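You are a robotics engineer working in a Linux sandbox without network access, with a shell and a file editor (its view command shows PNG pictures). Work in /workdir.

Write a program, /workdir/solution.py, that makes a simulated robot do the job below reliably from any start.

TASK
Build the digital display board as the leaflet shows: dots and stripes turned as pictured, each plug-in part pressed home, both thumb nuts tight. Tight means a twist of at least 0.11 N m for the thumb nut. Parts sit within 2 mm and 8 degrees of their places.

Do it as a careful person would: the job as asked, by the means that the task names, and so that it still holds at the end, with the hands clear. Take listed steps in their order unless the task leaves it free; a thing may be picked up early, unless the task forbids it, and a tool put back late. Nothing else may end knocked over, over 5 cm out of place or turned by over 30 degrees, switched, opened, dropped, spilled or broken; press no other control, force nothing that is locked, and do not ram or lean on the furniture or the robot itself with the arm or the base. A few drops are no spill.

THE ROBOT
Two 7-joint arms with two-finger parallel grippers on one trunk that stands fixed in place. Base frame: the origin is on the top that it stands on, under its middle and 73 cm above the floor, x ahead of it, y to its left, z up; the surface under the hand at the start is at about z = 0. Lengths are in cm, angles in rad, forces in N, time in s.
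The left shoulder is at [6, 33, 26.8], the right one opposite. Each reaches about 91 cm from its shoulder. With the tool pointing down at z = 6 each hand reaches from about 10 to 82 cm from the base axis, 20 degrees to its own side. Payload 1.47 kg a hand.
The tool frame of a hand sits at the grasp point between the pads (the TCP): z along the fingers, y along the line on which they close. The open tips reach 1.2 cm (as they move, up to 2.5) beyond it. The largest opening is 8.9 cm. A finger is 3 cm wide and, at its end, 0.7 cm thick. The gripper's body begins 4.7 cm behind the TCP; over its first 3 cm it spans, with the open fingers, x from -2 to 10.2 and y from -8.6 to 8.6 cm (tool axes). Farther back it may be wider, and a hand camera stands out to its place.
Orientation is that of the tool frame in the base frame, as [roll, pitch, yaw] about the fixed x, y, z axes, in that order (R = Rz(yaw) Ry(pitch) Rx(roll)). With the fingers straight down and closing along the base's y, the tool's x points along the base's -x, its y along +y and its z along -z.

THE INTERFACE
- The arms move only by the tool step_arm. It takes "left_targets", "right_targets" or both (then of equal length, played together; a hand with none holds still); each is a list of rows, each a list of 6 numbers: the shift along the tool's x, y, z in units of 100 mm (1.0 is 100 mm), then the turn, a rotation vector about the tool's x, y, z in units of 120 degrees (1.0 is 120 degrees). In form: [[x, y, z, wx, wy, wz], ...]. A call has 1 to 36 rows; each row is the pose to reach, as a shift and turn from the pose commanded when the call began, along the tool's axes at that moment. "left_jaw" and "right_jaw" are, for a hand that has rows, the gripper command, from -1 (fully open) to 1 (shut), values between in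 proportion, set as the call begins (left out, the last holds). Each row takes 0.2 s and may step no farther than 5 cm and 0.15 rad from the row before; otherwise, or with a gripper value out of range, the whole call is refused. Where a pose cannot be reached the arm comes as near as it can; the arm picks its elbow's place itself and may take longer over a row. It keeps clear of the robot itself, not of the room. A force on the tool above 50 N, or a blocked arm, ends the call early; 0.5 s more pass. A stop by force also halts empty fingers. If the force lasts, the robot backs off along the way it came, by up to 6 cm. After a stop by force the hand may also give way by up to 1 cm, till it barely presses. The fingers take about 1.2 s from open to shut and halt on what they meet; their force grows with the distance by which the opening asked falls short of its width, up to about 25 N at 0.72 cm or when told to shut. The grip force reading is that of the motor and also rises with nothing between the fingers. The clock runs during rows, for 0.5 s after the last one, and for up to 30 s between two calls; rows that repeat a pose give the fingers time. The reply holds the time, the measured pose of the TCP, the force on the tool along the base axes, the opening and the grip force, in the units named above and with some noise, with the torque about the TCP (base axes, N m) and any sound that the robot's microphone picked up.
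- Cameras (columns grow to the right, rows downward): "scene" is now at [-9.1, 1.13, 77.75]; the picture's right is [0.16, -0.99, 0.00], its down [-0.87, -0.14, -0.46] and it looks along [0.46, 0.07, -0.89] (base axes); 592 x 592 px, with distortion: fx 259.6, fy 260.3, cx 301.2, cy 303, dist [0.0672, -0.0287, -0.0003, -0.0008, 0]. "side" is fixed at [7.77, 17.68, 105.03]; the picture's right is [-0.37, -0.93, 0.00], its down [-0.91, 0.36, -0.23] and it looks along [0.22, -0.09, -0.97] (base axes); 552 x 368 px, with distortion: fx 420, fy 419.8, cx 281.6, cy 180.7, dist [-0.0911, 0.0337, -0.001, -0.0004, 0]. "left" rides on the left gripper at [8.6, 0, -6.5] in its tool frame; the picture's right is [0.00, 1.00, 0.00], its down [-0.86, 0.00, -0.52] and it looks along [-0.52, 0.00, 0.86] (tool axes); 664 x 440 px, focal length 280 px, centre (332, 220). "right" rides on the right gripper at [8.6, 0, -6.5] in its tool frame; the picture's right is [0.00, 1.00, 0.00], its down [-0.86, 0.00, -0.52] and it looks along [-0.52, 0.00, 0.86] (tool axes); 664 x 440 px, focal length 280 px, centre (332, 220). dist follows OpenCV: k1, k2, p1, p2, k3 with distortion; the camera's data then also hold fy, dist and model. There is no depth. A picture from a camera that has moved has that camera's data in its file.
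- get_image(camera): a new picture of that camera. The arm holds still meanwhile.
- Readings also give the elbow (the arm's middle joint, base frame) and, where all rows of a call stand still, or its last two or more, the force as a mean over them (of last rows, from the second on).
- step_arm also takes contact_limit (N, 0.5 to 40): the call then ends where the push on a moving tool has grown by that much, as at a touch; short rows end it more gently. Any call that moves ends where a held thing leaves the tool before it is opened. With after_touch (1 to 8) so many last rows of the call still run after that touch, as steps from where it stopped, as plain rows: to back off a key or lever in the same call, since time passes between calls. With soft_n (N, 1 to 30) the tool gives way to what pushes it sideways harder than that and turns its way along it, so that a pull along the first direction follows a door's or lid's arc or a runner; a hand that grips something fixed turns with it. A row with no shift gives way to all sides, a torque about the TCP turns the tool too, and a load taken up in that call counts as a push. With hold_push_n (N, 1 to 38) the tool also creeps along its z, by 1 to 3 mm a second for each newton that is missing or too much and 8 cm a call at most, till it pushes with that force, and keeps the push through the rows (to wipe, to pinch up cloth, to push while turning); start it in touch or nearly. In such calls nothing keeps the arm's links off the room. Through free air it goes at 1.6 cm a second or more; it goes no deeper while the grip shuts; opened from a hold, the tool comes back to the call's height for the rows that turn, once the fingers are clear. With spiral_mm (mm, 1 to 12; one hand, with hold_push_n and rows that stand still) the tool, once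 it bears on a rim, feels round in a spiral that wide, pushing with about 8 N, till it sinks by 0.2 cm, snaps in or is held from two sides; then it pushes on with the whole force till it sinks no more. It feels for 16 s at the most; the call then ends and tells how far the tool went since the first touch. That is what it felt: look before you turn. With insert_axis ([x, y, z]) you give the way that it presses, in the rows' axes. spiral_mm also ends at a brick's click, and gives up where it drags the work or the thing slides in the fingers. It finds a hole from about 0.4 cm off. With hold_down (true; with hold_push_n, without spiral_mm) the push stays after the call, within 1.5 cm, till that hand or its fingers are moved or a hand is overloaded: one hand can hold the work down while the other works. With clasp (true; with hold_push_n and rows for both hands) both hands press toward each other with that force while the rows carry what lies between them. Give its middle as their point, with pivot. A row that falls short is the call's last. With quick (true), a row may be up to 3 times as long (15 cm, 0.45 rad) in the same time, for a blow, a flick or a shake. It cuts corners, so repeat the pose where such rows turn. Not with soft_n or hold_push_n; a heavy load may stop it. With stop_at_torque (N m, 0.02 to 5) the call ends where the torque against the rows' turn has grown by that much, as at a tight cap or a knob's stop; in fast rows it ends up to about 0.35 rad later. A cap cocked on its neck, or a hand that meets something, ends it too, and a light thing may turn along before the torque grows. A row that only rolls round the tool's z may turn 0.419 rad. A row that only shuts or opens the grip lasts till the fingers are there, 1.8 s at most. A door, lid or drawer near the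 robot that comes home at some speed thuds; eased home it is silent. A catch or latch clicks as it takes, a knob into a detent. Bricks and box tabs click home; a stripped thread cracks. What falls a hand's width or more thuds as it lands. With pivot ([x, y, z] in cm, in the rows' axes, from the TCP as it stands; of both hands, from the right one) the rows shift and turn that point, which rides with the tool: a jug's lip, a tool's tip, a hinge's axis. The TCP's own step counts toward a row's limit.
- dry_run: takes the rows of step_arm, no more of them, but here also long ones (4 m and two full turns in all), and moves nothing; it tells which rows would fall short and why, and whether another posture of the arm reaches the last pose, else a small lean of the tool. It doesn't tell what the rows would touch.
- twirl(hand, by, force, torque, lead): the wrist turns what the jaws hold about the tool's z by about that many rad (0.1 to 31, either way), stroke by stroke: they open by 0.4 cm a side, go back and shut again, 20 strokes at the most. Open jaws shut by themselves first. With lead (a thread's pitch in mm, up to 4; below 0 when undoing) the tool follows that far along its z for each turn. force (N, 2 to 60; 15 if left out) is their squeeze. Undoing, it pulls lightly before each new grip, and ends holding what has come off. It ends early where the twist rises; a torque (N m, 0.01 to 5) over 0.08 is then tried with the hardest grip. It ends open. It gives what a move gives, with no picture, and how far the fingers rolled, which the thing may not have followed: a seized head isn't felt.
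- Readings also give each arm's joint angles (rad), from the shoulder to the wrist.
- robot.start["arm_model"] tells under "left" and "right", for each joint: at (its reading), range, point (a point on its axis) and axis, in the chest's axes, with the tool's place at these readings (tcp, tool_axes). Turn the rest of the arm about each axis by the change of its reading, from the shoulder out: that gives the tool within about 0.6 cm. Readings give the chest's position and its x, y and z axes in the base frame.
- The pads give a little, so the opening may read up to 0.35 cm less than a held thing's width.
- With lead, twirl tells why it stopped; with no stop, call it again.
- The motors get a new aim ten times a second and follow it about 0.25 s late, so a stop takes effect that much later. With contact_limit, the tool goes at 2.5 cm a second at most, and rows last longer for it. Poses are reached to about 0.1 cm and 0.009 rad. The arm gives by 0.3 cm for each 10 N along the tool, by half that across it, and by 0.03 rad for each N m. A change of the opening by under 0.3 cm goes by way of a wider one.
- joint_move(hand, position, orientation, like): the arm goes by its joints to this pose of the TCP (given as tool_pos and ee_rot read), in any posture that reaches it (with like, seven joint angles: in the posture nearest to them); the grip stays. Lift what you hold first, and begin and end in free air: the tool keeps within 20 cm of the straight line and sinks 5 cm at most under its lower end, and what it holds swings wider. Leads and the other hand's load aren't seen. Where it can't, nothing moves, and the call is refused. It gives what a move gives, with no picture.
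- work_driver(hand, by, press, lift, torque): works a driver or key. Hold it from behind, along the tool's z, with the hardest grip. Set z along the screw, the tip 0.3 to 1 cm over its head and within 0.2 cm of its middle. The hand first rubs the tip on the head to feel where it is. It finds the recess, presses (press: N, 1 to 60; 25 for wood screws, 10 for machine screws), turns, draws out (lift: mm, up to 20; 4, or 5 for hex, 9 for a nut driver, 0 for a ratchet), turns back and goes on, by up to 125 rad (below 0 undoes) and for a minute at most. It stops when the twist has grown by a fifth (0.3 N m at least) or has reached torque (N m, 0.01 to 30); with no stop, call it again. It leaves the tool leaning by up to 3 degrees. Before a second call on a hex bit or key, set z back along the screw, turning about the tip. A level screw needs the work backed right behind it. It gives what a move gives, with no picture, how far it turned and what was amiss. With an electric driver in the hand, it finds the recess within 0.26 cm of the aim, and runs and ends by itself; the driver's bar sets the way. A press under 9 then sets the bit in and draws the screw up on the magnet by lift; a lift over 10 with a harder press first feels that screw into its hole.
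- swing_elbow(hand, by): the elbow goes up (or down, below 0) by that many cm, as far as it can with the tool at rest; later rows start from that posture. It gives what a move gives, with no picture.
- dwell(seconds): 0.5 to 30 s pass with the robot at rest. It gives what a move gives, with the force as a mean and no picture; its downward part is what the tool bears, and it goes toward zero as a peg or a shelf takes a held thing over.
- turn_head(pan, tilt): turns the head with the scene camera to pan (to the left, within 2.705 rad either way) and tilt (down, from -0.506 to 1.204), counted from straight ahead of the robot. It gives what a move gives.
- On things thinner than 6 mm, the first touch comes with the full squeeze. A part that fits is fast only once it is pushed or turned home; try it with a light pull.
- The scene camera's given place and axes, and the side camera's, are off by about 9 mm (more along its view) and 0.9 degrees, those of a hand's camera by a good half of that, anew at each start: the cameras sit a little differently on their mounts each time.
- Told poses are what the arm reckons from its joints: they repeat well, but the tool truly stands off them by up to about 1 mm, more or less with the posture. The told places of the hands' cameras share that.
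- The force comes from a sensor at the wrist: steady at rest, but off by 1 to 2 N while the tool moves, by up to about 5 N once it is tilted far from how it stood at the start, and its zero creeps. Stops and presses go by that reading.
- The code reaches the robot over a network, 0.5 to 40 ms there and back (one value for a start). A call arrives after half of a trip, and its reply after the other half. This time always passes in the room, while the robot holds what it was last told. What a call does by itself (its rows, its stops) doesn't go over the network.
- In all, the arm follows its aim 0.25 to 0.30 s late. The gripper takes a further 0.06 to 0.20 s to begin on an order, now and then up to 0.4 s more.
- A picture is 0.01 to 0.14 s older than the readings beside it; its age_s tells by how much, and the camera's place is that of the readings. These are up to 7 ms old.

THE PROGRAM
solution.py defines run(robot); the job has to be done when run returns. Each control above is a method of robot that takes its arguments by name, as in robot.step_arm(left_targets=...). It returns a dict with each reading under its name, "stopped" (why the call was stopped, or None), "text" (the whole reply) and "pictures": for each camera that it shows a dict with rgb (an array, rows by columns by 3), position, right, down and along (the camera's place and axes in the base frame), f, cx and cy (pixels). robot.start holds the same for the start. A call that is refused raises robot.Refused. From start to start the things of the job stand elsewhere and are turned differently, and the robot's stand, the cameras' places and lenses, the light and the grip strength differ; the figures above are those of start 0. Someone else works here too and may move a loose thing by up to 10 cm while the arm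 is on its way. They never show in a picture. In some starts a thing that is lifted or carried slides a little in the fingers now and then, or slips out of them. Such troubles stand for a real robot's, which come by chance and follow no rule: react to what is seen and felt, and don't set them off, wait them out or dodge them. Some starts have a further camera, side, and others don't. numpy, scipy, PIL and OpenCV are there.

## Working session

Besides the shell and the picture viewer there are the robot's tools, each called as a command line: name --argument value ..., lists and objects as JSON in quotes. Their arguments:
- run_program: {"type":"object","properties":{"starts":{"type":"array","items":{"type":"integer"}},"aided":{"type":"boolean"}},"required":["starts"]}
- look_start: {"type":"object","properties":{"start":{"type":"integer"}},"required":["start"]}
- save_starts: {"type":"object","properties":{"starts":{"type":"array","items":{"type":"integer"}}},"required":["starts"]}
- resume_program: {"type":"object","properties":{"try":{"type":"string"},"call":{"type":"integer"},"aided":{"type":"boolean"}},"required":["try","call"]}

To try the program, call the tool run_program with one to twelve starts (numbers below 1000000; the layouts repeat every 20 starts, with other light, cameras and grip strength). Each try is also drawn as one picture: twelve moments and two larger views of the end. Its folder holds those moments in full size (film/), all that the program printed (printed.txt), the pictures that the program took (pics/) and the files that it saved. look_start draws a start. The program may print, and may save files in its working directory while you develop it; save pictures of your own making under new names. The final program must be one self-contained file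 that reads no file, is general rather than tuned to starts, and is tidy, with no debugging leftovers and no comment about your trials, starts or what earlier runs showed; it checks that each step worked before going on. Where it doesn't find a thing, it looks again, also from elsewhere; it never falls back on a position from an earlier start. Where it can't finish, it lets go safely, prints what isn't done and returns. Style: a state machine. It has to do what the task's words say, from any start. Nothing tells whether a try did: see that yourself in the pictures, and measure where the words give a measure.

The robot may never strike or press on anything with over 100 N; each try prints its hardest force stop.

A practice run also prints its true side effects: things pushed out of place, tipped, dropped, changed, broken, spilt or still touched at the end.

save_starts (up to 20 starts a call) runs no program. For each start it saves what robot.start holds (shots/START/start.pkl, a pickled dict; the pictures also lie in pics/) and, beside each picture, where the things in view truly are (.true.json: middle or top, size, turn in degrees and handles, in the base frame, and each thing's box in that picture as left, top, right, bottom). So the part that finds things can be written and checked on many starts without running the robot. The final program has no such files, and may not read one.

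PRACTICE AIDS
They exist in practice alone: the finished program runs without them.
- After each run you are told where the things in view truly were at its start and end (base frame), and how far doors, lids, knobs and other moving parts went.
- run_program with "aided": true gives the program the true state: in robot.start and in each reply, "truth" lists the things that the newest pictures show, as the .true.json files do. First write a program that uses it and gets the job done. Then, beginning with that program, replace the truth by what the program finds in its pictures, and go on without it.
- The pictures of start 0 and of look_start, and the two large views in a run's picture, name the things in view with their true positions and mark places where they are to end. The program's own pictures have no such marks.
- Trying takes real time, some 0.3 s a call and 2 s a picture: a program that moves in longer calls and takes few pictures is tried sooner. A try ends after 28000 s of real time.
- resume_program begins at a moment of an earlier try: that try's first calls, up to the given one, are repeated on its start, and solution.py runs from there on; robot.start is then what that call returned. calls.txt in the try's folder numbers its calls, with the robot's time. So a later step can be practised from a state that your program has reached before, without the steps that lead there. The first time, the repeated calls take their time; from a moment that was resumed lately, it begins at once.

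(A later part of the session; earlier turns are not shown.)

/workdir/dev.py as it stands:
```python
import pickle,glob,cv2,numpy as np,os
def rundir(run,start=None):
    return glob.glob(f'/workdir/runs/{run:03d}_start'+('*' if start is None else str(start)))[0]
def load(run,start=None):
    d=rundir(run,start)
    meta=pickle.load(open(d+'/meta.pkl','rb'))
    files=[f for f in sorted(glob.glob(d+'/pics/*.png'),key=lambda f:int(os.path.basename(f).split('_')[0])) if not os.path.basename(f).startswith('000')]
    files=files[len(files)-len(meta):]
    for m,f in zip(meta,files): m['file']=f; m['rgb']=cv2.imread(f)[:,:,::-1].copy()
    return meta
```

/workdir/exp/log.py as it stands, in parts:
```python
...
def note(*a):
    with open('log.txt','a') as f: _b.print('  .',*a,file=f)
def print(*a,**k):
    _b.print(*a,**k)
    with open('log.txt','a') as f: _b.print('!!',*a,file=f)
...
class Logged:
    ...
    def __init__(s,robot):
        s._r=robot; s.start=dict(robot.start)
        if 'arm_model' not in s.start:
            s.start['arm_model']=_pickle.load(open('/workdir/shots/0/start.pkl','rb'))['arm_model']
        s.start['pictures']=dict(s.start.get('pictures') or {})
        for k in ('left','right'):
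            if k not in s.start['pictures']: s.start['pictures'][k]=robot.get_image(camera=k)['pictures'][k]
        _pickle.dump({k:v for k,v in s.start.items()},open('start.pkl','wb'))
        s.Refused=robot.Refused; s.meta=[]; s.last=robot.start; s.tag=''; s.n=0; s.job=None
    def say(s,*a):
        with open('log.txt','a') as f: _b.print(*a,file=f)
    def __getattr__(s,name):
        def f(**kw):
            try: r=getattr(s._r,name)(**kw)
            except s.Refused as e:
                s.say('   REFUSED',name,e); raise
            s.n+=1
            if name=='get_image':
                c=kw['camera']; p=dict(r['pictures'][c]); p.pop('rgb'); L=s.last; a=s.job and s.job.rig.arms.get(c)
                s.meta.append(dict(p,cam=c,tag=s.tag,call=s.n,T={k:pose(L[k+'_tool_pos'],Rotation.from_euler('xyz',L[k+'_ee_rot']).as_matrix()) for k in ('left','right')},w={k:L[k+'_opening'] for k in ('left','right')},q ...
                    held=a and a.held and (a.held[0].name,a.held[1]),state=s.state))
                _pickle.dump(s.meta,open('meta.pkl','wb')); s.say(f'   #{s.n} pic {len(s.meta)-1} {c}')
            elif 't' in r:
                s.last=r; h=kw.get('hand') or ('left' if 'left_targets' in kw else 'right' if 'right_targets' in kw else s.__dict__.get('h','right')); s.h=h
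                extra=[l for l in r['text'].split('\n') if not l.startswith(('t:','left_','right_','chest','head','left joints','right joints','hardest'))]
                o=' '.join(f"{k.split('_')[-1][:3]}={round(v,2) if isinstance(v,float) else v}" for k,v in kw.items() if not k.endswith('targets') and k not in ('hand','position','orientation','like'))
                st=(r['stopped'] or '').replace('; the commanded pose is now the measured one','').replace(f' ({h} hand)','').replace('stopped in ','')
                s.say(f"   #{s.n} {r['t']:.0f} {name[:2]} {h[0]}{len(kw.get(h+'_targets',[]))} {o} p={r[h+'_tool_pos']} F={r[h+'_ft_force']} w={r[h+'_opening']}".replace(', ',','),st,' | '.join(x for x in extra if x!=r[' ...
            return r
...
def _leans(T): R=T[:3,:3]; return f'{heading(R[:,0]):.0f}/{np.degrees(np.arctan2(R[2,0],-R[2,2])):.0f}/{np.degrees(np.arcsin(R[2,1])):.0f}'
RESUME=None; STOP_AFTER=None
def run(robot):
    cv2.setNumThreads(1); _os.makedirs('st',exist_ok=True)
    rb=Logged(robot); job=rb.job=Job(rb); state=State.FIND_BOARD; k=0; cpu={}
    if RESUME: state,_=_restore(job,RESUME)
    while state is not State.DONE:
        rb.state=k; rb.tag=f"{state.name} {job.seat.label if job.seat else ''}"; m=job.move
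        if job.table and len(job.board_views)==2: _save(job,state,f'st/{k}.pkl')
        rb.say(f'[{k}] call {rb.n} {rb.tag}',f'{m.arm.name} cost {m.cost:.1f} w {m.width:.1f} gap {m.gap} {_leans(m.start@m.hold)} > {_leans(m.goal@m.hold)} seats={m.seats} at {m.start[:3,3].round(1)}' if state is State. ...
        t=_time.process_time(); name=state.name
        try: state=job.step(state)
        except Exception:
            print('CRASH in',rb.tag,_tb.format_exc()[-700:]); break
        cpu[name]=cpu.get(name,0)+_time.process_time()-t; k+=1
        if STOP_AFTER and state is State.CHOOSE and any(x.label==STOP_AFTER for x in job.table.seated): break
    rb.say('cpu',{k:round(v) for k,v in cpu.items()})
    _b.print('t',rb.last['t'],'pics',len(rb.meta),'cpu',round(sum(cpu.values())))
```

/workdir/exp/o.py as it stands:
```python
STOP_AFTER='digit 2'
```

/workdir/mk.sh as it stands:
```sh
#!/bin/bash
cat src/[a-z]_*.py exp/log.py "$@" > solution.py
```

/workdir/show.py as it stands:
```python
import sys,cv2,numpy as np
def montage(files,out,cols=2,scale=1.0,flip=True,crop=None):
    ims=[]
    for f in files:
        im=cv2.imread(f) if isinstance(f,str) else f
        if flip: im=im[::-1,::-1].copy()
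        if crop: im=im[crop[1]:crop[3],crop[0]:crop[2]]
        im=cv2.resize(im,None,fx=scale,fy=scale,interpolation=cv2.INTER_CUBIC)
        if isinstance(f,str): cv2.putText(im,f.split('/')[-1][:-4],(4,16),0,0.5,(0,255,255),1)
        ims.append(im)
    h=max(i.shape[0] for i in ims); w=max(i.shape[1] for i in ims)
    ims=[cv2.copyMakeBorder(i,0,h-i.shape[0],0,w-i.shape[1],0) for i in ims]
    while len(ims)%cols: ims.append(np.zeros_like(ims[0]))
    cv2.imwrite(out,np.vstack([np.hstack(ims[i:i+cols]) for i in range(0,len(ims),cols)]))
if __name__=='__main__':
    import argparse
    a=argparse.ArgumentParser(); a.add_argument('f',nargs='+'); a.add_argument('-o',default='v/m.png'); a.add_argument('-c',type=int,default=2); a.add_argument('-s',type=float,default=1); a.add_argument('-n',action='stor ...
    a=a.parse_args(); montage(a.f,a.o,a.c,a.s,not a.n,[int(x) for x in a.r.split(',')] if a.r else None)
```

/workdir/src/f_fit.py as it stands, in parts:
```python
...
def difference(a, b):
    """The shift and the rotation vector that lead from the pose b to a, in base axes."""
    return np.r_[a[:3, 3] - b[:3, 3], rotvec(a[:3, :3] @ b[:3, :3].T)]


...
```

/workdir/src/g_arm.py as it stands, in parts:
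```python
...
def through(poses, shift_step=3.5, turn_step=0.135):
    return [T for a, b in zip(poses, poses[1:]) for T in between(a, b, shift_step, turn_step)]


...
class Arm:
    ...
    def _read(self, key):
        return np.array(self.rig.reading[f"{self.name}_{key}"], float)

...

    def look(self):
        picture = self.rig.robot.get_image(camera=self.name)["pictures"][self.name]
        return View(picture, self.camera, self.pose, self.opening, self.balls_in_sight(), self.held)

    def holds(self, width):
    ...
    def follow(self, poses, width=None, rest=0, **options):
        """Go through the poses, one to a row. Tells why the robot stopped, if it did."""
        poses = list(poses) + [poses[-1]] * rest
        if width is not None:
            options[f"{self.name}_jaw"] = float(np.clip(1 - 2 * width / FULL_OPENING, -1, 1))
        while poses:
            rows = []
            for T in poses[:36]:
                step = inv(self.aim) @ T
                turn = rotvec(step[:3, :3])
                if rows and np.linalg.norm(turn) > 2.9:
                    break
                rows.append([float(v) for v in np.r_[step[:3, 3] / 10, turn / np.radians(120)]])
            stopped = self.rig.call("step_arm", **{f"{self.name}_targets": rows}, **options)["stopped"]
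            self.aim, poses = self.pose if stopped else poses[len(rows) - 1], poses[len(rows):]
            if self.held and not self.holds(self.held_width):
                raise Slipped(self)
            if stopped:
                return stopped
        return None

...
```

run_program --starts '[21,22,23]' --aided true

```text
start 21: the program ran to its end; ended at 171 s after 94 calls; force stops 0; side effects: none; picture: runs/018_start21/film.png
truly, at the start (base frame, cm): coin cell middle [24.8, -33.6, 2.0], turned -90.0 degrees; white spacer middle [26.0, -38.9, 0.9], turned -79.0 degrees; white spacer middle [29.4, -42.0, 0.9], turned 77.0 degrees; red window pane middle [33.8, -28.3, 2.1], turned -90.0 degrees; digit module middle [34.1, 33.9, 0.7], turned 66.0 degrees; digit module middle [40.3, 33.0, 0.7], turned -16.0 degrees; digit module middle [40.5, -4.2, 0.7], turned -143.0 degrees; digit module middle [20.7, 24.7, 0.8], turned 116.0 degrees; colon module middle [23.4, 10.5, 0.7], turned -121.0 degrees; long chip middle [35.5, 11.7, 0.8], turned -37.0 degrees; short chip middle [17.5, -8.7, 0.5], turned 46.0 degrees; blue capacitor middle [17.3, 10.0, 0.6], turned 128.0 degrees; brown capacitor middle [14.5, 20.2, 0.5], turned -10.0 degrees; orange relay middle [43.6, 21.7, 1.0], turned 55.0 degrees; buzzer module middle [18.5, 16.6, 0.8], turned 12.0 degrees; white fuse middle [24.7, -28.7, 2.0], turned -90.0 degrees
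truly, at the end (base frame, cm): coin cell middle [24.8, -33.6, 2.0], turned -90.0 degrees; white spacer middle [26.0, -38.9, 0.9], turned -79.0 degrees; white spacer middle [29.4, -42.0, 0.9], turned 77.0 degrees; red window pane middle [33.8, -28.3, 2.1], turned -90.0 degrees; digit module middle [34.1, 33.9, 0.7], turned 66.0 degrees; digit module middle [31.3, -0.6, 2.4], turned -90.0 degrees; digit module middle [31.3, 2.3, 2.4], turned -90.0 degrees; digit module middle [20.7, 24.7, 0.8], turned 116.0 degrees; colon module middle [23.4, 10.5, 0.7], turned -121.0 degrees; long chip middle [35.5, 11.7, 0.8], turned -37.0 degrees; short chip middle [17.5, -8.7, 0.5], turned 46.0 degrees; blue capacitor middle [17.3, 10.0, 0.6], turned 128.0 degrees; brown capacitor middle [14.5, 20.2, 0.5], turned -10.0 degrees; orange relay middle [43.6, 21.7, 1.0], turned 55.0 degrees; buzzer module middle [18.5, 16.6, 0.8], turned 12.0 degrees; white fuse middle [24.7, -28.7, 2.0], turned -90.0 degrees
t 170.6 pics 30 cpu 28

start 22: the program ran to its end; ended at 179 s after 98 calls; force stops 0; side effects: none; picture: runs/018_start22/film.png
truly, at the start (base frame, cm): coin cell middle [19.8, -38.6, 2.0], turned -90.0 degrees; white spacer middle [33.5, -9.0, 0.9], turned -105.0 degrees; white spacer middle [33.6, -20.2, 0.9], turned -118.0 degrees; red window pane middle [28.8, -33.2, 2.1], turned -90.0 degrees; digit module middle [11.8, 13.6, 0.7], turned -40.0 degrees; digit module middle [32.7, 10.0, 0.9], turned -173.0 degrees; digit module middle [23.8, 14.2, 1.8], turned -176.0 degrees; digit module middle [30.5, 29.4, 0.7], turned 174.0 degrees; colon module middle [17.5, 32.2, 0.7], turned -112.0 degrees; long chip middle [39.4, 18.7, 0.5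], turned -15.0 degrees; short chip middle [13.3, 6.9, 0.5], turned -94.0 degrees; blue capacitor middle [25.0, 28.1, 0.7], turned 84.0 degrees; brown capacitor middle [19.0, -22.3, 0.5], turned 62.0 degrees; orange relay middle [14.3, 19.2, 0.8], turned 59.0 degrees; buzzer module middle [35.5, 4.1, 0.8], turned 94.0 degrees; white fuse middle [19.7, -33.7, 2.0], turned -90.0 degrees
truly, at the end (base frame, cm): coin cell middle [19.8, -38.6, 2.0], turned -90.0 degrees; white spacer middle [33.5, -9.0, 0.9], turned -105.0 degrees; white spacer middle [33.6, -20.2, 0.9], turned -118.0 degrees; red window pane middle [28.8, -33.2, 2.1], turned -90.0 degrees; digit module middle [26.3, -2.6, 2.4], turned -90.0 degrees; digit module middle [32.7, 10.0, 0.9], turned -173.0 degrees; digit module middle [26.3, -5.5, 2.4], turned -90.0 degrees; digit module middle [30.5, 29.4, 0.7], turned 174.0 degrees; colon module middle [17.5, 32.2, 0.7], turned -112.0 degrees; long chip middle [39.4, 18.7, 0.5], turned -15.0 degrees; short chip middle [13.3, 6.9, 0.5], turned -94.0 degrees; blue capacitor middle [25.0, 28.1, 0.7], turned 84.0 degrees; brown capacitor middle [19.0, -22.3, 0.5], turned 62.0 degrees; orange relay middle [14.3, 19.2, 0.8], turned 59.0 degrees; buzzer module middle [35.5, 4.1, 0.8], turned 94.0 degrees; white fuse middle [19.7, -33.7, 2.0], turned -90.0 degrees
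t 179.2 pics 30 cpu 30

start 23: the program ran to its end; ended at 162 s after 93 calls; force stops 0; side effects: none; picture: runs/018_start23/film.png
truly, at the start (base frame, cm): coin cell middle [19.5, -40.9, 2.0], turned -93.0 degrees; white spacer middle [41.9, -26.2, 0.9], turned 58.0 degrees; white spacer middle [40.0, -31.4, 0.9], turned -131.0 degrees; red window pane middle [28.8, -36.0, 2.1], turned -93.0 degrees; digit module middle [28.1, 21.8, 1.8], turned -40.0 degrees; digit module middle [43.0, -0.4, 0.7], turned -9.0 degrees; digit module middle [21.4, 4.2, 0.7], turned 91.0 degrees; digit module middle [22.2, -4.5, 0.7], turned -155.0 degrees; colon module middle [43.3, 6.1, 0.7], turned -29.0 degrees; long chip middle [36.5, 36.1, 0.5], turned 41.0 degrees; short chip middle [13.2, 16.9, 0.5], turned -46.0 degrees; blue capacitor middle [24.1, 11.1, 0.6], turned 75.0 degrees; brown capacitor middle [42.9, 12.3, 0.5], turned 97.0 degrees; orange relay middle [22.9, 26.4, 1.0], turned 29.0 degrees; buzzer module middle [46.2, -18.1, 0.8], turned 142.0 degrees; white fuse middle [19.7, -36.0, 2.0], turned -93.0 degrees
truly, at the end (base frame, cm): coin cell middle [19.5, -40.9, 2.0], turned -93.0 degrees; white spacer middle [41.9, -26.2, 0.9], turned 58.0 degrees; white spacer middle [40.0, -31.4, 0.9], turned -131.0 degrees; red window pane middle [28.8, -36.0, 2.1], turned -93.0 degrees; digit module middle [28.1, 21.8, 1.8], turned -40.0 degrees; digit module middle [36.3, -2.6, 2.4], turned -90.0 degrees; digit module middle [21.4, 4.2, 0.7], turned 91.0 degrees; digit module middle [36.3, -5.5, 2.4], turned -90.0 degrees; colon module middle [43.3, 6.1, 0.7], turned -29.0 degrees; long chip middle [36.5, 36.1, 0.5], turned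 41.0 degrees; short chip middle [13.2, 16.9, 0.5], turned -46.0 degrees; blue capacitor middle [24.1, 11.1, 0.6], turned 75.0 degrees; brown capacitor middle [42.9, 12.3, 0.5], turned 97.0 degrees; orange relay middle [22.9, 26.4, 1.0], turned 29.0 degrees; buzzer module middle [46.2, -18.1, 0.8], turned 142.0 degrees; white fuse middle [19.7, -36.0, 2.0], turned -93.0 degrees
t 162.0 pics 30 cpu 25
```

```bash
cd /workdir
sed -n '/CHOOSE/,$p' runs/018_start22/log.txt | cut -c1-200; grep -h "  \. " runs/018_start2[13]/log.txt | cut -c1-150
```

```text
[4] call 57 CHOOSE  
[5] call 57 INSPECT digit 1 
   #58 111 st r10 jaw=-1.0 p=[17.51,9.18,7.25] F=[0.1,-0.2,0.2] w=8.88  
   #59 pic 20 right
   #60 112 st r4  p=[17.52,18.1,7.28] F=[0.0,-0.2,0.2] w=8.88  
   #61 pic 21 right
  . review digit -> digit [11.8  13.6   0.98] up 1.00 yaw -40 m 5.6 s 0.71 l 0 moved [0.02 0.01 0.  ]
[6] call 61 PLAN digit 1 
[7] call 61 PICK digit 1 right cost 0.4 w 3.4 gap 0.45 140/0/0 > 90/0/0 seats=True at [11.8 13.6  0. ]
   #62 115 st r7 jaw=0.03 p=[11.81,13.57,7.28] F=[0.2,0.1,0.1] w=4.28  
   #63 116 st r5 lim=6 p=[11.81,13.62,5.39] F=[0.0,0.2,-0.3] w=4.28  
   #64 pic 22 right
  . track [-0.    0.03  0.  ] m 4.7 s 0.85
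   #65 119 st r10 lim=4 p=[11.8,13.57,3.22] F=[0.1,0.2,-0.1] w=4.28  
   #66 120 st r2 jaw=1.0 p=[11.81,13.57,3.24] F=[0.2,0.3,0.3] w=3.4  
   #67 122 st r7  p=[11.76,13.58,5.66] F=[-0.3,0.3,-0.1] w=3.4  
[8] call 67 SEAT digit 1 
   #68 125 st r11  p=[26.27,-2.73,8.14] F=[-0.1,0.5,-0.1] w=3.4  
   #69 127 st r6 lim=6 p=[26.27,-2.7,6.04] F=[0.0,0.2,0.1] w=3.4  
   #70 pic 23 right
   #71 128 st r4  p=[26.29,-2.67,5.71] F=[0.0,0.4,0.2] w=3.4  
   #72 133 st r20 lim=14.0 p=[26.32,-2.58,4.87] F=[-0.3,-0.5,0.9] w=3.4 row 20: the force on the tool changed by as much as was asked; the commanded pose now lies on the row's line, as far along as th
  . push 0 0 -0.02 True
   #73 134 st r2 jaw=0.14 p=[26.32,-2.58,4.87] F=[-0.1,0.2,-0.2] w=3.8  
   #74 136 st r5  p=[26.26,-2.57,7.35] F=[0.1,-0.1,-0.1] w=3.8  
[9] call 74 VERIFY digit 1 
   #75 pic 24 right
  . shows [0.   0.04 0.  ] m 1.3 s 0.76
[10] call 75 CHOOSE digit 1 
[11] call 75 INSPECT digit 2 
   #76 140 st r14 jaw=0.78 p=[29.96,-42.03,25.89] F=[-0.1,0.0,-0.1] w=1.0  
   #77 144 jo l0  p=[29.51,19.17,10.98] F=[-0.1,0.0,-0.2] w=1.0  
   #78 147 st l4 jaw=-1.0 p=[29.47,19.12,7.35] F=[-0.1,0.1,-0.3] w=8.88  
   #79 pic 25 left
   #80 148 st l4  p=[30.15,10.11,7.3] F=[-0.2,-0.2,-0.6] w=8.88  
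   #81 pic 26 left
  . review digit -> digit [23.87 14.17  1.98] up 1.00 yaw -176 m 5.1 s 0.56 l 0 moved [ 0.02 -0.01 -0.12]
[12] call 81 PLAN digit 2 
[13] call 81 PICK digit 2 left cost 0.8 w 3.4 gap 0.45 4/0/0 > 90/0/0 seats=True at [23.9 14.2  1. ]
   #82 155 st l24 jaw=0.03 p=[23.88,13.81,10.94] F=[0.0,0.0,-0.3] w=4.24  
   #83 156 st l5 jaw=0.03 p=[23.27,14.14,7.23] F=[0.2,-0.4,-0.4] w=4.24  
   #84 157 st l3 lim=6 p=[23.27,14.13,6.39] F=[-0.4,-0.3,0.2] w=4.24  
   #85 pic 27 left
  . track [-0.08  0.01  0.  ] m 4.4 s 0.72
   #86 160 st l10 lim=4 p=[23.27,14.15,4.25] F=[-0.1,-0.3,-0.5] w=4.24  
   #87 162 st l2 jaw=1.0 p=[23.27,14.16,4.25] F=[-0.1,-0.4,-0.1] w=3.4  
   #88 164 st l7  p=[23.24,14.12,6.76] F=[0.1,-0.2,-0.5] w=3.4  
[14] call 88 SEAT digit 2 
   #89 165 st l2  p=[23.2,14.18,10.95] F=[0.0,-0.1,-0.3] w=3.4  
   #90 168 jo l0  p=[26.3,-6.11,11.01] F=[-0.2,0.1,-0.4] w=3.4  
   #91 169 st l3  p=[26.3,-6.09,8.07] F=[0.3,-0.1,-0.1] w=3.4  
   #92 171 st l6 lim=6 p=[26.25,-6.06,5.94] F=[0.1,-0.1,-0.2] w=3.4  
   #93 pic 28 left
   #94 172 st l4  p=[26.36,-6.07,5.69] F=[-0.3,-0.1,-0.3] w=3.4  
   #95 176 st l20 lim=14.0 p=[26.33,-6.11,4.8] F=[0.0,-0.2,0.7] w=3.4 row 19: the force on the tool changed by as much as was asked; the commanded pose now lies on the row's line, as far along as the 
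  . push 0 0 -0.01 True
   #96 178 st l2 jaw=0.14 p=[26.33,-6.1,4.79] F=[0.0,-0.2,-0.3] w=3.8  
   #97 179 st l5  p=[26.32,-6.09,7.26] F=[0.1,-0.4,-0.4] w=3.8  
[15] call 97 VERIFY digit 2 
   #98 pic 29 left
  . shows [-0.01 -0.05  0.  ] m 0.6 s 0.69
cpu {'FIND_BOARD': 0, 'CALIBRATE': 6, 'SURVEY': 20, 'CHOOSE': 1, 'INSPECT': 2, 'PLAN': 0, 'PICK': 0, 'SEAT': 0, 'VERIFY': 0}
  . review digit -> digit [40.48 -4.18  0.98] up 1.00 yaw -143 m 5.3 s 0.77 l 0 moved [-0.    0.02 -0.  ]
  . track [-0.01  0.    0.  ] m 5.3 s 0.83
  . push 0 0 0.01 True
  . shows [ 0.   -0.06 -0.  ] m 1.0 s 0.80
  . review digit -> digit [40.26 33.    0.98] up 1.00 yaw -16 m 5.6 s 0.71 l 0 moved [ 0.02 -0.02  0.  ]
  . track [ 0.01 -0.01  0.  ] m 3.7 s 0.83
  . push 0 0 0.06 True
  . shows [-0.02 -0.06 -0.  ] m 0.8 s 0.80
  . review digit -> digit [43.05 -0.38  0.98] up 1.00 yaw -9 m 5.5 s 0.60 l 0 moved [0.02 0.   0.  ]
  . track [ 0.03 -0.    0.  ] m 4.2 s 0.73
  . push 0 0 0.04 True
  . shows [ 0.   -0.06  0.  ] m 1.1 s 0.72
  . review digit -> digit [22.22 -4.51  0.98] up 1.00 yaw -155 m 5.5 s 0.59 l 0 moved [0.03 0.   0.  ]
  . track [ 0.   -0.01  0.  ] m 4.4 s 0.78
  . push 0 0 0.09 True
  . shows [ 0.   -0.07  0.  ] m 0.7 s 0.64
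```

```bash
cd /workdir && grep -h "row's line" runs/018_start22/log.txt | head -1 | cut -c100-400; python3 - <<'EOF'
p='/workdir/src/g_arm.py'; s=open(p).read()
s=s.replace('''            self.aim, poses = self.pose if stopped else poses[len(rows) - 1], poses[len(rows):]
''','''            if stopped and "line" in stopped:
                line = through([self.aim, self.aim, *poses[:len(rows)]], 0.02)
                self.aim = min(line, key=lambda T: np.linalg.norm(T[:3, 3] - self._read("tool_pos")))
            else:
                self.aim = self.pose if stopped else poses[len(rows) - 1]
            poses = poses[len(rows):]
''')
s=s.replace('''    def look(self):
''','''    def look(self):
        """A view from the hand's camera. The arm rests in free air then, so later moves count from where it truly stands."""
        self.aim = self.pose
''')
open(p,'w').write(s)
p='/workdir/exp/log.py'; s=open(p).read()
s=s.replace('''RESUME=None;''','''_look=Arm.look
def _noted_look(a):
    d=difference(a.pose,a.aim); a.rig.robot.err=f'e={d[:3].round(2)} {(1000*d[3:]).round().astype(int)}'; return _look(a)
Arm.look=_noted_look
RESUME=None;''')
s=s.replace("s.say(f'   #{s.n} pic {len(s.meta)-1} {c}')","s.say(f'   #{s.n} pic {len(s.meta)-1} {c}',s.err)").replace("s.job=None","s.job=None; s.err=''")
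s=s.replace(".replace('stopped in ','')",".replace('stopped in ','').split('; the comm')[0].replace('the force on the tool changed by as much as was asked','touch')")
s=s.replace("'cpu',round(sum(cpu.values())))","'cpu',round(sum(cpu.values())),'MB',__import__('resource').getrusage(0).ru_maxrss//1024)")
open(p,'w').write(s)
EOF
echo "" > exp/o.py; ./mk.sh exp/o.py; python3 -c "import solution"
```

```text
ol changed by as much as was asked; the commanded pose now lies on the row's line, as far along as the tool got heard: snap
```

run_program --starts '[80,24,25,26,27,28]' --aided true

```text
start 80: the program ran to its end; ended at 497 s after 268 calls; force stops 0; side effects: none; picture: runs/019_start80/film.png
truly, at the start (base frame, cm): coin cell middle [29.8, -28.6, 2.0], turned -90.0 degrees; white spacer middle [18.3, 11.7, 0.9], turned -7.0 degrees; white spacer middle [11.2, -3.2, 0.9], turned -91.0 degrees; red window pane middle [38.8, -23.3, 2.1], turned -90.0 degrees; digit module middle [40.1, 38.7, 0.7], turned 132.0 degrees; digit module middle [30.6, 32.3, 1.8], turned 131.0 degrees; digit module middle [31.3, 44.1, 0.7], turned 129.0 degrees; digit module middle [22.3, 16.5, 0.7], turned 103.0 degrees; colon module middle [46.2, 40.4, 0.7], turned 153.0 degrees; long chip middle [19.3, 21.4, 0.5], turned -153.0 degrees; short chip middle [44.6, 12.4, 0.5], turned 86.0 degrees; blue capacitor middle [25.1, 36.6, 0.7], turned -178.0 degrees; brown capacitor middle [23.9, 9.3, 0.5], turned 118.0 degrees; orange relay middle [31.7, 37.8, 1.0], turned 57.0 degrees; buzzer module middle [45.2, 5.3, 0.8], turned -37.0 degrees; white fuse middle [29.7, -23.7, 2.0], turned -90.0 degrees
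truly, at the end (base frame, cm): coin cell middle [29.8, -28.6, 2.0], turned -90.0 degrees; white spacer middle [18.3, 11.7, 0.9], turned -7.0 degrees; white spacer middle [11.2, -3.2, 0.9], turned -91.0 degrees; red window pane middle [38.8, -23.3, 2.1], turned -90.0 degrees; digit module middle [36.3, -2.9, 2.4], turned -90.0 degrees; digit module middle [36.3, 4.5, 2.4], turned -89.0 degrees; digit module middle [36.3, 7.4, 2.4], turned -90.0 degrees; digit module middle [36.3, 0.0, 2.4], turned -90.0 degrees; colon module middle [36.3, 2.3, 2.4], turned -90.0 degrees; long chip middle [31.8, 7.5, 2.2], turned -90.0 degrees; short chip middle [44.6, 12.4, 0.5], turned 86.0 degrees; blue capacitor middle [25.1, 36.6, 0.7], turned -178.0 degrees; brown capacitor middle [23.9, 9.3, 0.5], turned 118.0 degrees; orange relay middle [31.7, 37.8, 1.0], turned 57.0 degrees; buzzer module middle [45.2, 5.3, 0.8], turned -37.0 degrees; white fuse middle [29.7, -23.7, 2.0], turned -90.0 degrees
long chip: the part is not in its seat
long chip: no long chip is in sight
long chip: no long chip is in sight
long chip: the part is not where it was seen
long chip: the part is not where it was seen
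long chip: no long chip is in sight
Not done: long chip, short chip, brown capacitor, blue capacitor, buzzer, relay, fuse, cell, red cap, yellow cap, left spacer, right spacer, pane, left nut, right nut
t 497.0 pics 86 cpu 129 MB 412

start 24: the program ran to its end; ended at 498 s after 261 calls; force stops 0; side effects: none; picture: runs/019_start24/film.png
truly, at the start (base frame, cm): coin cell middle [32.1, -34.5, 2.0], turned -89.0 degrees; white spacer middle [29.0, -41.8, 0.9], turned 47.0 degrees; white spacer middle [16.6, -2.1, 0.9], turned -39.0 degrees; red window pane middle [41.0, -28.9, 2.1], turned -89.0 degrees; digit module middle [24.3, 15.9, 0.9], turned -163.0 degrees; digit module middle [43.8, 18.9, 0.7], turned -71.0 degrees; digit module middle [40.3, 34.0, 0.7], turned -86.0 degrees; digit module middle [20.5, 9.8, 0.7], turned -114.0 degrees; colon module middle [34.3, 32.4, 0.5], turned 73.0 degrees; long chip middle [46.6, 11.1, 0.5], turned -157.0 degrees; short chip middle [44.2, 27.4, 0.5], turned -108.0 degrees; blue capacitor middle [30.3, 36.6, 0.6], turned 62.0 degrees; brown capacitor middle [47.8, -12.3, 0.5], turned -67.0 degrees; orange relay middle [29.7, 11.9, 1.0], turned 179.0 degrees; buzzer module middle [27.5, 32.3, 0.6], turned -120.0 degrees; white fuse middle [31.9, -29.6, 2.0], turned -89.0 degrees
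truly, at the end (base frame, cm): coin cell middle [32.1, -34.5, 2.0], turned -89.0 degrees; white spacer middle [29.0, -41.8, 0.9], turned 47.0 degrees; white spacer middle [16.6, -2.1, 0.9], turned -39.0 degrees; red window pane middle [41.0, -28.9, 2.1], turned -89.0 degrees; digit module middle [36.3, -7.8, 2.4], turned -90.0 degrees; digit module middle [36.3, -5.0, 2.4], turned -90.0 degrees; digit module middle [36.3, 2.3, 2.4], turned -90.0 degrees; digit module middle [36.3, -0.6, 2.4], turned -90.0 degrees; colon module middle [36.3, -2.7, 2.4], turned -90.0 degrees; long chip middle [31.8, 2.4, 2.1], turned -90.0 degrees; short chip middle [44.2, 27.4, 0.5], turned -108.0 degrees; blue capacitor middle [30.3, 36.6, 0.6], turned 62.0 degrees; brown capacitor middle [47.8, -12.3, 0.5], turned -67.0 degrees; orange relay middle [29.7, 11.9, 1.0], turned 179.0 degrees; buzzer module middle [27.5, 32.3, 0.6], turned -120.0 degrees; white fuse middle [31.9, -29.6, 2.0], turned -89.0 degrees
digit 1: the part is not where it was seen
long chip: the part is not in its seat
long chip: no long chip is in sight
long chip: no long chip is in sight
long chip: no long chip is in sight
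Not done: long chip, short chip, brown capacitor, blue capacitor, buzzer, relay, fuse, cell, red cap, yellow cap, left spacer, right spacer, pane, left nut, right nut
t 498.2 pics 85 cpu 128 MB 422

start 25: the program ran to its end; ended at 315 s after 163 calls; force stops 0; side effects: none; picture: runs/019_start25/film.png
truly, at the start (base frame, cm): coin cell middle [22.6, -29.4, 2.0], turned -69.0 degrees; white spacer middle [18.1, -36.8, 0.9], turned -73.0 degrees; white spacer middle [48.0, 3.1, 0.9], turned 129.0 degrees; red window pane middle [29.2, -21.2, 2.1], turned -69.0 degrees; digit module middle [43.6, 20.0, 0.7], turned 5.0 degrees; digit module middle [29.1, 43.2, 0.7], turned 87.0 degrees; digit module middle [43.3, 33.8, 0.7], turned -101.0 degrees; digit module middle [31.4, 16.5, 0.7], turned -107.0 degrees; colon module middle [21.5, 27.5, 0.7], turned -127.0 degrees; long chip middle [23.0, 6.4, 0.5], turned -21.0 degrees; short chip middle [44.1, 29.0, 0.5], turned 158.0 degrees; blue capacitor middle [27.1, 25.8, 1.4], turned -101.0 degrees; brown capacitor middle [44.8, 43.0, 0.5], turned -25.0 degrees; orange relay middle [41.3, 15.4, 1.0], turned -16.0 degrees; buzzer module middle [42.6, -2.5, 0.8], turned -96.0 degrees; white fuse middle [20.8, -24.8, 2.0], turned -69.0 degrees
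truly, at the end (base frame, cm): coin cell middle [22.6, -29.4, 2.0], turned -69.0 degrees; white spacer middle [18.1, -36.8, 0.9], turned -73.0 degrees; white spacer middle [48.0, 3.1, 0.9], turned 129.0 degrees; red window pane middle [29.2, -21.2, 2.1], turned -69.0 degrees; digit module middle [43.6, 20.0, 0.7], turned 5.0 degrees; digit module middle [29.1, 43.2, 0.7], turned 87.0 degrees; digit module middle [43.3, 33.8, 0.7], turned -101.0 degrees; digit module middle [31.4, 16.5, 0.7], turned -107.0 degrees; colon module middle [21.5, 27.5, 0.7], turned -127.0 degrees; long chip middle [23.0, 6.4, 0.5], turned -21.0 degrees; short chip middle [44.1, 29.0, 0.5], turned 158.0 degrees; blue capacitor middle [27.1, 25.8, 1.4], turned -101.0 degrees; brown capacitor middle [44.8, 43.0, 0.5], turned -25.0 degrees; orange relay middle [41.3, 15.4, 1.0], turned -16.0 degrees; buzzer module middle [42.6, -2.5, 0.8], turned -96.0 degrees; white fuse middle [20.8, -24.8, 2.0], turned -69.0 degrees
setting up: the left camera does not make out the board
setting up: the left camera does not make out the board
setting up: the left camera does not make out the board
digit 1: no digit is in sight
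digit 1: there is no way to take hold of the part
digit 1: there is no way to take hold of the part
digit 1: there is no way to take hold of the part
digit 1: there is no way to take hold of the part
digit 1: there is no way to take hold of the part
digit 1: there is no way to take hold of the part
digit 1: there is no way to take hold of the part
Not done: digit 1, digit 2, digit 3, digit 4, colon, long chip, short chip, brown capacitor, blue capacitor, buzzer, relay, fuse, cell, red cap, yellow cap, left spacer, right spacer, pane, left nut, right nut
t 314.9 pics 58 cpu 164 MB 414

start 26: the program ran to its end; ended at 296 s after 186 calls; force stops 0; side effects: none; picture: runs/019_start26/film.png
truly, at the start (base frame, cm): coin cell middle [29.8, -33.6, 2.0], turned -90.0 degrees; white spacer middle [43.3, 9.0, 0.9], turned 133.0 degrees; red window pane middle [38.8, -28.2, 2.1], turned -90.0 degrees; digit module middle [22.2, 12.5, 0.7], turned -121.0 degrees; digit module middle [23.6, 21.4, 0.7], turned 125.0 degrees; digit module middle [38.5, 35.2, 0.7], turned -8.0 degrees; digit module middle [28.0, -15.5, 0.7], turned 74.0 degrees; colon module middle [43.6, 24.8, 0.7], turned -50.0 degrees; long chip middle [46.9, -0.4, 0.5], turned -134.0 degrees; short chip middle [21.4, 0.3, 0.5], turned -93.0 degrees; blue capacitor middle [45.2, 30.4, 0.6], turned 48.0 degrees; brown capacitor middle [25.9, 26.9, 0.5], turned 158.0 degrees; orange relay middle [34.4, 33.7, 1.0], turned -178.0 degrees; buzzer module middle [45.4, 4.8, 0.8], turned -146.0 degrees; white fuse middle [29.7, -28.7, 2.0], turned -90.0 degrees; red button cap middle [46.4, -27.2, 0.5], turned -17.0 degrees
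truly, at the end (base frame, cm): coin cell middle [29.8, -33.6, 2.0], turned -90.0 degrees; white spacer middle [43.3, 9.0, 0.9], turned 133.0 degrees; white spacer middle [13.9, -10.0, 0.9], turned 32.0 degrees; red window pane middle [38.8, -28.2, 2.1], turned -90.0 degrees; digit module middle [36.3, -0.6, 2.4], turned -90.0 degrees; digit module middle [20.4, 27.6, 0.7], turned 124.0 degrees; digit module middle [36.3, -5.0, 2.4], turned -90.0 degrees; digit module middle [36.3, 2.4, 2.4], turned -90.0 degrees; colon module middle [43.6, 24.8, 0.7], turned -50.0 degrees; long chip middle [46.9, -0.4, 0.5], turned -134.0 degrees; short chip middle [21.4, 0.3, 0.5], turned -93.0 degrees; blue capacitor middle [45.2, 30.4, 0.6], turned 48.0 degrees; brown capacitor middle [25.9, 26.9, 0.5], turned 158.0 degrees; orange relay middle [34.4, 33.7, 1.0], turned -178.0 degrees; buzzer module middle [45.4, 4.8, 0.8], turned -146.0 degrees; white fuse middle [29.7, -28.7, 2.0], turned -90.0 degrees
digit 1: the part is not where it was seen
digit 4: the right arm can't reach [20.  28.1  7.2]
digit 4: the right arm can't reach [20.  28.1  7.2]
digit 4: the right arm can't reach [20.  28.1  7.2]
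digit 4: the right arm can't reach [20.  28.1  7.2]
digit 4: the right arm can't reach [20.  28.1  7.2]
digit 4: the right arm can't reach [20.1 28.1  7.2]
digit 4: the right arm can't reach [20.  28.1  7.2]
digit 4: the right arm can't reach [20.  28.1  7.2]
digit 4: the right arm can't reach [20.1 28.1  7.2]
digit 4: the right arm can't reach [20.1 28.1  7.2]
Not done: digit 4, colon, long chip, short chip, brown capacitor, blue capacitor, buzzer, relay, fuse, cell, red cap, yellow cap, left spacer, right spacer, pane, left nut, right nut
t 296.2 pics 62 cpu 53 MB 412

start 27: the program ran to its end; ended at 346 s after 211 calls; force stops 0; side effects: none; picture: runs/019_start27/film.png
truly, at the start (base frame, cm): white spacer middle [35.2, -13.9, 0.9], turned 10.0 degrees; white spacer middle [6.9, -8.7, 0.9], turned -138.0 degrees; red window pane middle [32.6, -36.5, 2.1], turned -89.0 degrees; digit module middle [33.8, 13.5, 0.7], turned 98.0 degrees; digit module middle [17.0, 5.5, 0.7], turned -70.0 degrees; digit module middle [34.4, 21.5, 0.7], turned -37.0 degrees; digit module middle [16.0, 11.2, 0.7], turned -173.0 degrees; colon module middle [28.9, 7.1, 0.7], turned 94.0 degrees; long chip middle [7.5, 15.1, 0.5], turned 107.0 degrees; short chip middle [13.6, 26.1, 0.5], turned -12.0 degrees; blue capacitor middle [32.9, 6.7, 0.7], turned -76.0 degrees; brown capacitor middle [34.9, -20.4, 0.5], turned 106.0 degrees; orange relay middle [19.6, 25.4, 2.0], turned -158.0 degrees; buzzer module middle [21.3, -19.7, 0.8], turned 22.0 degrees; white fuse middle [23.6, -37.1, 2.0], turned -89.0 degrees; red button cap middle [32.4, -2.7, 0.5], turned 14.0 degrees
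truly, at the end (base frame, cm): coin cell middle [23.7, -42.0, 2.0], turned -89.0 degrees; white spacer middle [35.2, -13.9, 0.9], turned 10.0 degrees; white spacer middle [6.9, -8.7, 0.9], turned -138.0 degrees; red window pane middle [32.6, -36.5, 2.1], turned -89.0 degrees; digit module middle [26.3, -10.0, 2.4], turned -90.0 degrees; digit module middle [26.3, -5.5, 2.4], turned -90.0 degrees; digit module middle [26.3, -12.9, 2.4], turned -90.0 degrees; digit module middle [26.3, -2.6, 2.4], turned -90.0 degrees; colon module middle [26.3, -7.8, 2.4], turned 90.0 degrees; long chip middle [7.5, 15.1, 0.5], turned 107.0 degrees; short chip middle [13.6, 26.1, 0.5], turned -12.0 degrees; blue capacitor middle [32.9, 6.7, 0.7], turned -76.0 degrees; brown capacitor middle [34.9, -20.4, 0.5], turned 106.0 degrees; orange relay middle [19.6, 25.4, 2.0], turned -158.0 degrees; buzzer module middle [21.3, -19.7, 0.8], turned 22.0 degrees; white fuse middle [23.6, -37.1, 2.0], turned -89.0 degrees
long chip: the right arm can't reach [ 7.5 15.   7.4]
long chip: the right arm can't reach [ 7.5 15.   7.4]
long chip: the right arm can't reach [ 7.5 15.   7.4]
long chip: the right arm can't reach [ 7.5 15.   7.4]
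long chip: the right arm can't reach [ 7.5 15.   7.4]
long chip: the right arm can't reach [ 7.5 15.   7.4]
long chip: the right arm can't reach [ 7.5 15.   7.4]
long chip: the right arm can't reach [ 7.5 15.   7.4]
long chip: the right arm can't reach [ 7.5 15.   7.4]
long chip: the right arm can't reach [ 7.5 15.   7.4]
Not done: long chip, short chip, brown capacitor, blue capacitor, buzzer, relay, fuse, cell, red cap, yellow cap, left spacer, right spacer, pane, left nut, right nut
t 345.5 pics 65 cpu 59 MB 413

start 28: the program ran to its end; ended at 442 s after 242 calls; force stops 0; side effects: none; picture: runs/019_start28/film.png
truly, at the start (base frame, cm): coin cell middle [29.0, -32.7, 2.0], turned -91.0 degrees; white spacer middle [23.0, -12.7, 0.9], turned 95.0 degrees; white spacer middle [19.5, -27.0, 0.9], turned 170.0 degrees; red window pane middle [38.1, -27.5, 2.1], turned -91.0 degrees; digit module middle [29.8, 35.7, 0.7], turned 21.0 degrees; digit module middle [45.8, 34.4, 0.7], turned -178.0 degrees; digit module middle [33.5, 11.7, 0.9], turned 112.0 degrees; digit module middle [43.4, 13.0, 0.7], turned -16.0 degrees; colon module middle [22.3, 0.2, 0.7], turned -79.0 degrees; long chip middle [24.8, 13.6, 0.5], turned -87.0 degrees; short chip middle [44.4, 18.6, 0.5], turned 90.0 degrees; blue capacitor middle [38.7, 34.5, 0.7], turned -121.0 degrees; brown capacitor middle [23.6, 9.8, 0.5], turned 10.0 degrees; orange relay middle [22.1, 30.0, 1.0], turned -9.0 degrees; buzzer module middle [42.0, -6.6, 0.8], turned 110.0 degrees; white fuse middle [29.0, -27.8, 2.0], turned -91.0 degrees
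truly, at the end (base frame, cm): coin cell middle [29.0, -32.7, 2.0], turned -91.0 degrees; white spacer middle [23.0, -12.7, 0.9], turned 95.0 degrees; white spacer middle [19.5, -27.0, 0.9], turned 170.0 degrees; red window pane middle [38.1, -27.5, 2.1], turned -91.0 degrees; digit module middle [36.3, -4.9, 2.4], turned -90.0 degrees; digit module middle [36.3, -0.5, 2.4], turned -90.0 degrees; digit module middle [36.3, -7.8, 2.4], turned -90.0 degrees; digit module middle [36.3, 2.4, 2.4], turned -90.0 degrees; colon module middle [36.3, -2.7, 2.4], turned 90.0 degrees; long chip middle [31.8, 2.5, 2.2], turned -90.0 degrees; short chip middle [44.4, 18.6, 0.5], turned 90.0 degrees; blue capacitor middle [38.7, 34.5, 0.7], turned -121.0 degrees; brown capacitor middle [23.6, 9.8, 0.5], turned 10.0 degrees; orange relay middle [22.1, 30.0, 1.0], turned -9.0 degrees; buzzer module middle [42.0, -6.6, 0.8], turned 110.0 degrees; white fuse middle [29.0, -27.8, 2.0], turned -91.0 degrees
long chip: the part is not in its seat
long chip: no long chip is in sight
long chip: no long chip is in sight
long chip: no long chip is in sight
Not done: long chip, short chip, brown capacitor, blue capacitor, buzzer, relay, fuse, cell, red cap, yellow cap, left spacer, right spacer, pane, left nut, right nut
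t 441.5 pics 82 cpu 123 MB 412
```

```bash
cd /workdir; cat > lg.sh <<'EOF'
#!/bin/bash
# lg.sh RUN START FROM_STATE TO_STATE : part of a log
f=$(printf 'runs/%03d_start%s/log.txt' $1 $2)
sed -n "/^\[$3\] /,/^\[$4\] /p" $f | cut -c1-${5:-190}
EOF
chmod +x lg.sh; grep -n "PICK\|  \. \|!!" runs/019_start80/log.txt | cut -c1-150 | sed -n 20,60p; head -40 runs/019_start25/log.txt | cut -c1-150
```

```text
189:  . shows [ 0.01 -0.08  0.  ] m 1.1 s 0.75
196:  . review colon -> colon [46.22 40.37  0.98] up 1.00 yaw 153 m 5.6 s 0.92 l 0 moved [-0.05  0.11  0.  ]
198:[31] call 146 PICK colon left cost 4.5 w 3.4 gap 0.45 153/22/0 > -90/22/0 seats=True at [46.2 40.4  0. ]
202:  . track [ 0.01 -0.   -0.  ] m 4.6 s 0.95
214:  . push 0 0 0.05 True
219:  . shows [0.01 0.01 0.  ] m 0.9 s 0.75
227:  . review long chip -> long chip [19.25 21.41  0.78] up 1.00 yaw -153 m 6.3 s 0.72 l 0 moved [-0.12  0.1   0.  ]
229:[37] call 167 PICK long chip right cost 1.9 w 1.5 gap 0.45 27/0/0 > 90/0/0 seats=True at [19.2 21.4 -0. ]
233:  . track [0.01 0.   0.  ] m 6.3 s 0.72
243:  . push 0 0 0.02 True
248:  . shows [0.03 0.05 0.  ] m 0.2 s 0.72
253:  . review long chip -> long chip [31.76  7.56  2.45] up 1.00 yaw -90 m -0.3 s 0.76 l 1 moved [0.01 0.04 0.03]
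254:!! long chip: the part is not in its seat
265:!! long chip: no long chip is in sight
297:!! long chip: no long chip is in sight
334:  . review long chip -> long chip [ 21.46 -45.03   0.22] up -1.00 yaw 7 m -6.7 s 0.00 l 0 moved [1.78 0.24 0.  ]
335:!! long chip: the part is not where it was seen
352:  . review long chip -> long chip [ 23.04 -44.48   0.25] up 0.32 yaw 151 m -6.1 s 0.00 l 1 moved [ 0.54 -0.03 -0.67]
353:!! long chip: the part is not where it was seen
366:!! long chip: no long chip is in sight
368:!! Not done: long chip, short chip, brown capacitor, blue capacitor, buzzer, relay, fuse, cell, red cap, yellow cap, left spacer, right spacer, pa
371:cpu {'FIND_BOARD': 0, 'CALIBRATE': 7, 'SURVEY': 95, 'CHOOSE': 3, 'INSPECT': 10, 'PLAN': 2, 'PICK': 1, 'SEAT': 1, 'VERIFY': 1, 'RECOVER': 0, 'SEARC
[0] call 0 FIND_BOARD  
[1] call 0 CALIBRATE  
   #1 5 st r21 jaw=0.78 p=[29.96,-42.03,25.96] F=[0.0,0.2,0.1] w=0.92  
   #2 10 st l22 jaw=-1.0 p=[39.58,25.79,22.96] F=[-0.1,0.1,0.0] w=8.87  
   #3 15 st l21 jaw=-1.0 p=[34.65,6.95,13.23] F=[0.2,-0.1,0.0] w=8.87  
   #4 17 st l7 jaw=-1.0 p=[33.48,2.5,10.43] F=[0.2,-0.1,0.5] w=8.87  
   #5 18 st l2  p=[33.49,2.5,10.45] F=[0.3,0.0,0.3] w=8.87  
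   #6 pic 0 left e=[-0.01  0.   -0.05] [ 2 -2 -2]
   #7 21 st l13 jaw=-1.0 p=[33.53,2.49,10.53] F=[0.1,-0.2,0.0] w=8.87  
   #8 22 st l2  p=[33.53,2.49,10.53] F=[0.1,-0.3,-0.2] w=8.87  
   #9 pic 1 left e=[ 0.03 -0.01  0.03] [0 4 0]
   #10 25 st l13 jaw=-1.0 p=[33.39,2.54,10.48] F=[0.4,-0.3,-0.3] w=8.87  
   #11 26 st l2  p=[33.39,2.54,10.48] F=[0.4,-0.1,0.0] w=8.87  
   #12 pic 2 left e=[-0.11  0.04 -0.02] [-2 -1  2]
   #13 30 st l13 jaw=1.0 p=[33.55,2.49,10.56] F=[0.0,0.3,0.0] w=0.0  
   #14 31 st l2  p=[33.54,2.49,10.55] F=[0.0,-0.1,0.4] w=0.0  
   #15 pic 3 left e=[ 0.04 -0.01  0.05] [ 0 -2 -4]
!! setting up: the left camera does not make out the board
[2] call 15 RECOVER  
   #16 33 st l1  p=[33.53,2.5,10.99] F=[0.1,-0.2,0.4] w=0.0  
[3] call 16 CALIBRATE  
   #17 38 st l22 jaw=-1.0 p=[33.52,2.5,10.97] F=[0.0,0.2,0.0] w=8.87  
   #18 41 st l12 jaw=-1.0 p=[33.51,2.47,10.45] F=[0.7,-0.5,0.3] w=8.87  
   #19 42 st l2  p=[33.52,2.47,10.47] F=[0.5,0.2,0.2] w=8.87  
   #20 pic 4 left e=[ 0.02 -0.03 -0.03] [3 2 4]
   #21 46 st l13 jaw=-1.0 p=[33.49,2.56,10.52] F=[0.2,0.2,0.2] w=8.87  
   #22 47 st l2  p=[33.5,2.56,10.52] F=[0.2,0.1,0.4] w=8.87  
   #23 pic 5 left e=[0.   0.06 0.02] [-2  3 -3]
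   #24 50 st l13 jaw=-1.0 p=[33.5,2.47,10.5] F=[0.1,-0.3,0.1] w=8.87  
   #25 51 st l2  p=[33.5,2.48,10.5] F=[0.4,-0.3,0.3] w=8.87  
   #26 pic 6 left e=[ 0.   -0.02  0.  ] [4 0 3]
   #27 54 st l13 jaw=1.0 p=[33.49,2.49,10.45] F=[0.2,0.0,-0.1] w=0.0  
   #28 55 st l2  p=[33.49,2.48,10.45] F=[0.2,0.2,0.0] w=0.0  
   #29 pic 7 left e=[-0.01 -0.02 -0.05] [-3 -1  2]
!! setting up: the left camera does not make out the board
[4] call 29 RECOVER  
   #30 58 st l1  p=[33.48,2.5,11.06] F=[0.4,0.0,0.2] w=0.0  
[5] call 30 CALIBRATE  
   #31 64 st l22 jaw=-1.0 p=[33.5,2.47,11.02] F=[0.2,0.0,-0.1] w=8.87  
   #32 69 st l21 jaw=-1.0 p=[33.53,2.51,10.99] F=[0.4,-0.1,0.1] w=8.87  
```

```bash
cd /workdir && ./py -c "
from dev import *
from show import montage
M=load(19,25)
print([(i,m['tag']) for i,m in enumerate(M)][:18])
montage([m['rgb'][:,:,::-1] for m in M[:4]+M[12:14]],'v/m.png',3,0.75,True)"
```

```text
[(0, 'CALIBRATE '), (1, 'CALIBRATE '), (2, 'CALIBRATE '), (3, 'CALIBRATE '), (4, 'CALIBRATE '), (5, 'CALIBRATE '), (6, 'CALIBRATE '), (7, 'CALIBRATE '), (8, 'CALIBRATE '), (9, 'CALIBRATE '), (10, 'CALIBRATE '), (11, 'CALIBRATE '), (12, 'CALIBRATE '), (13, 'CALIBRATE '), (14, 'CALIBRATE '), (15, 'CALIBRATE '), (16, 'CALIBRATE '), (17, 'CALIBRATE ')]
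```

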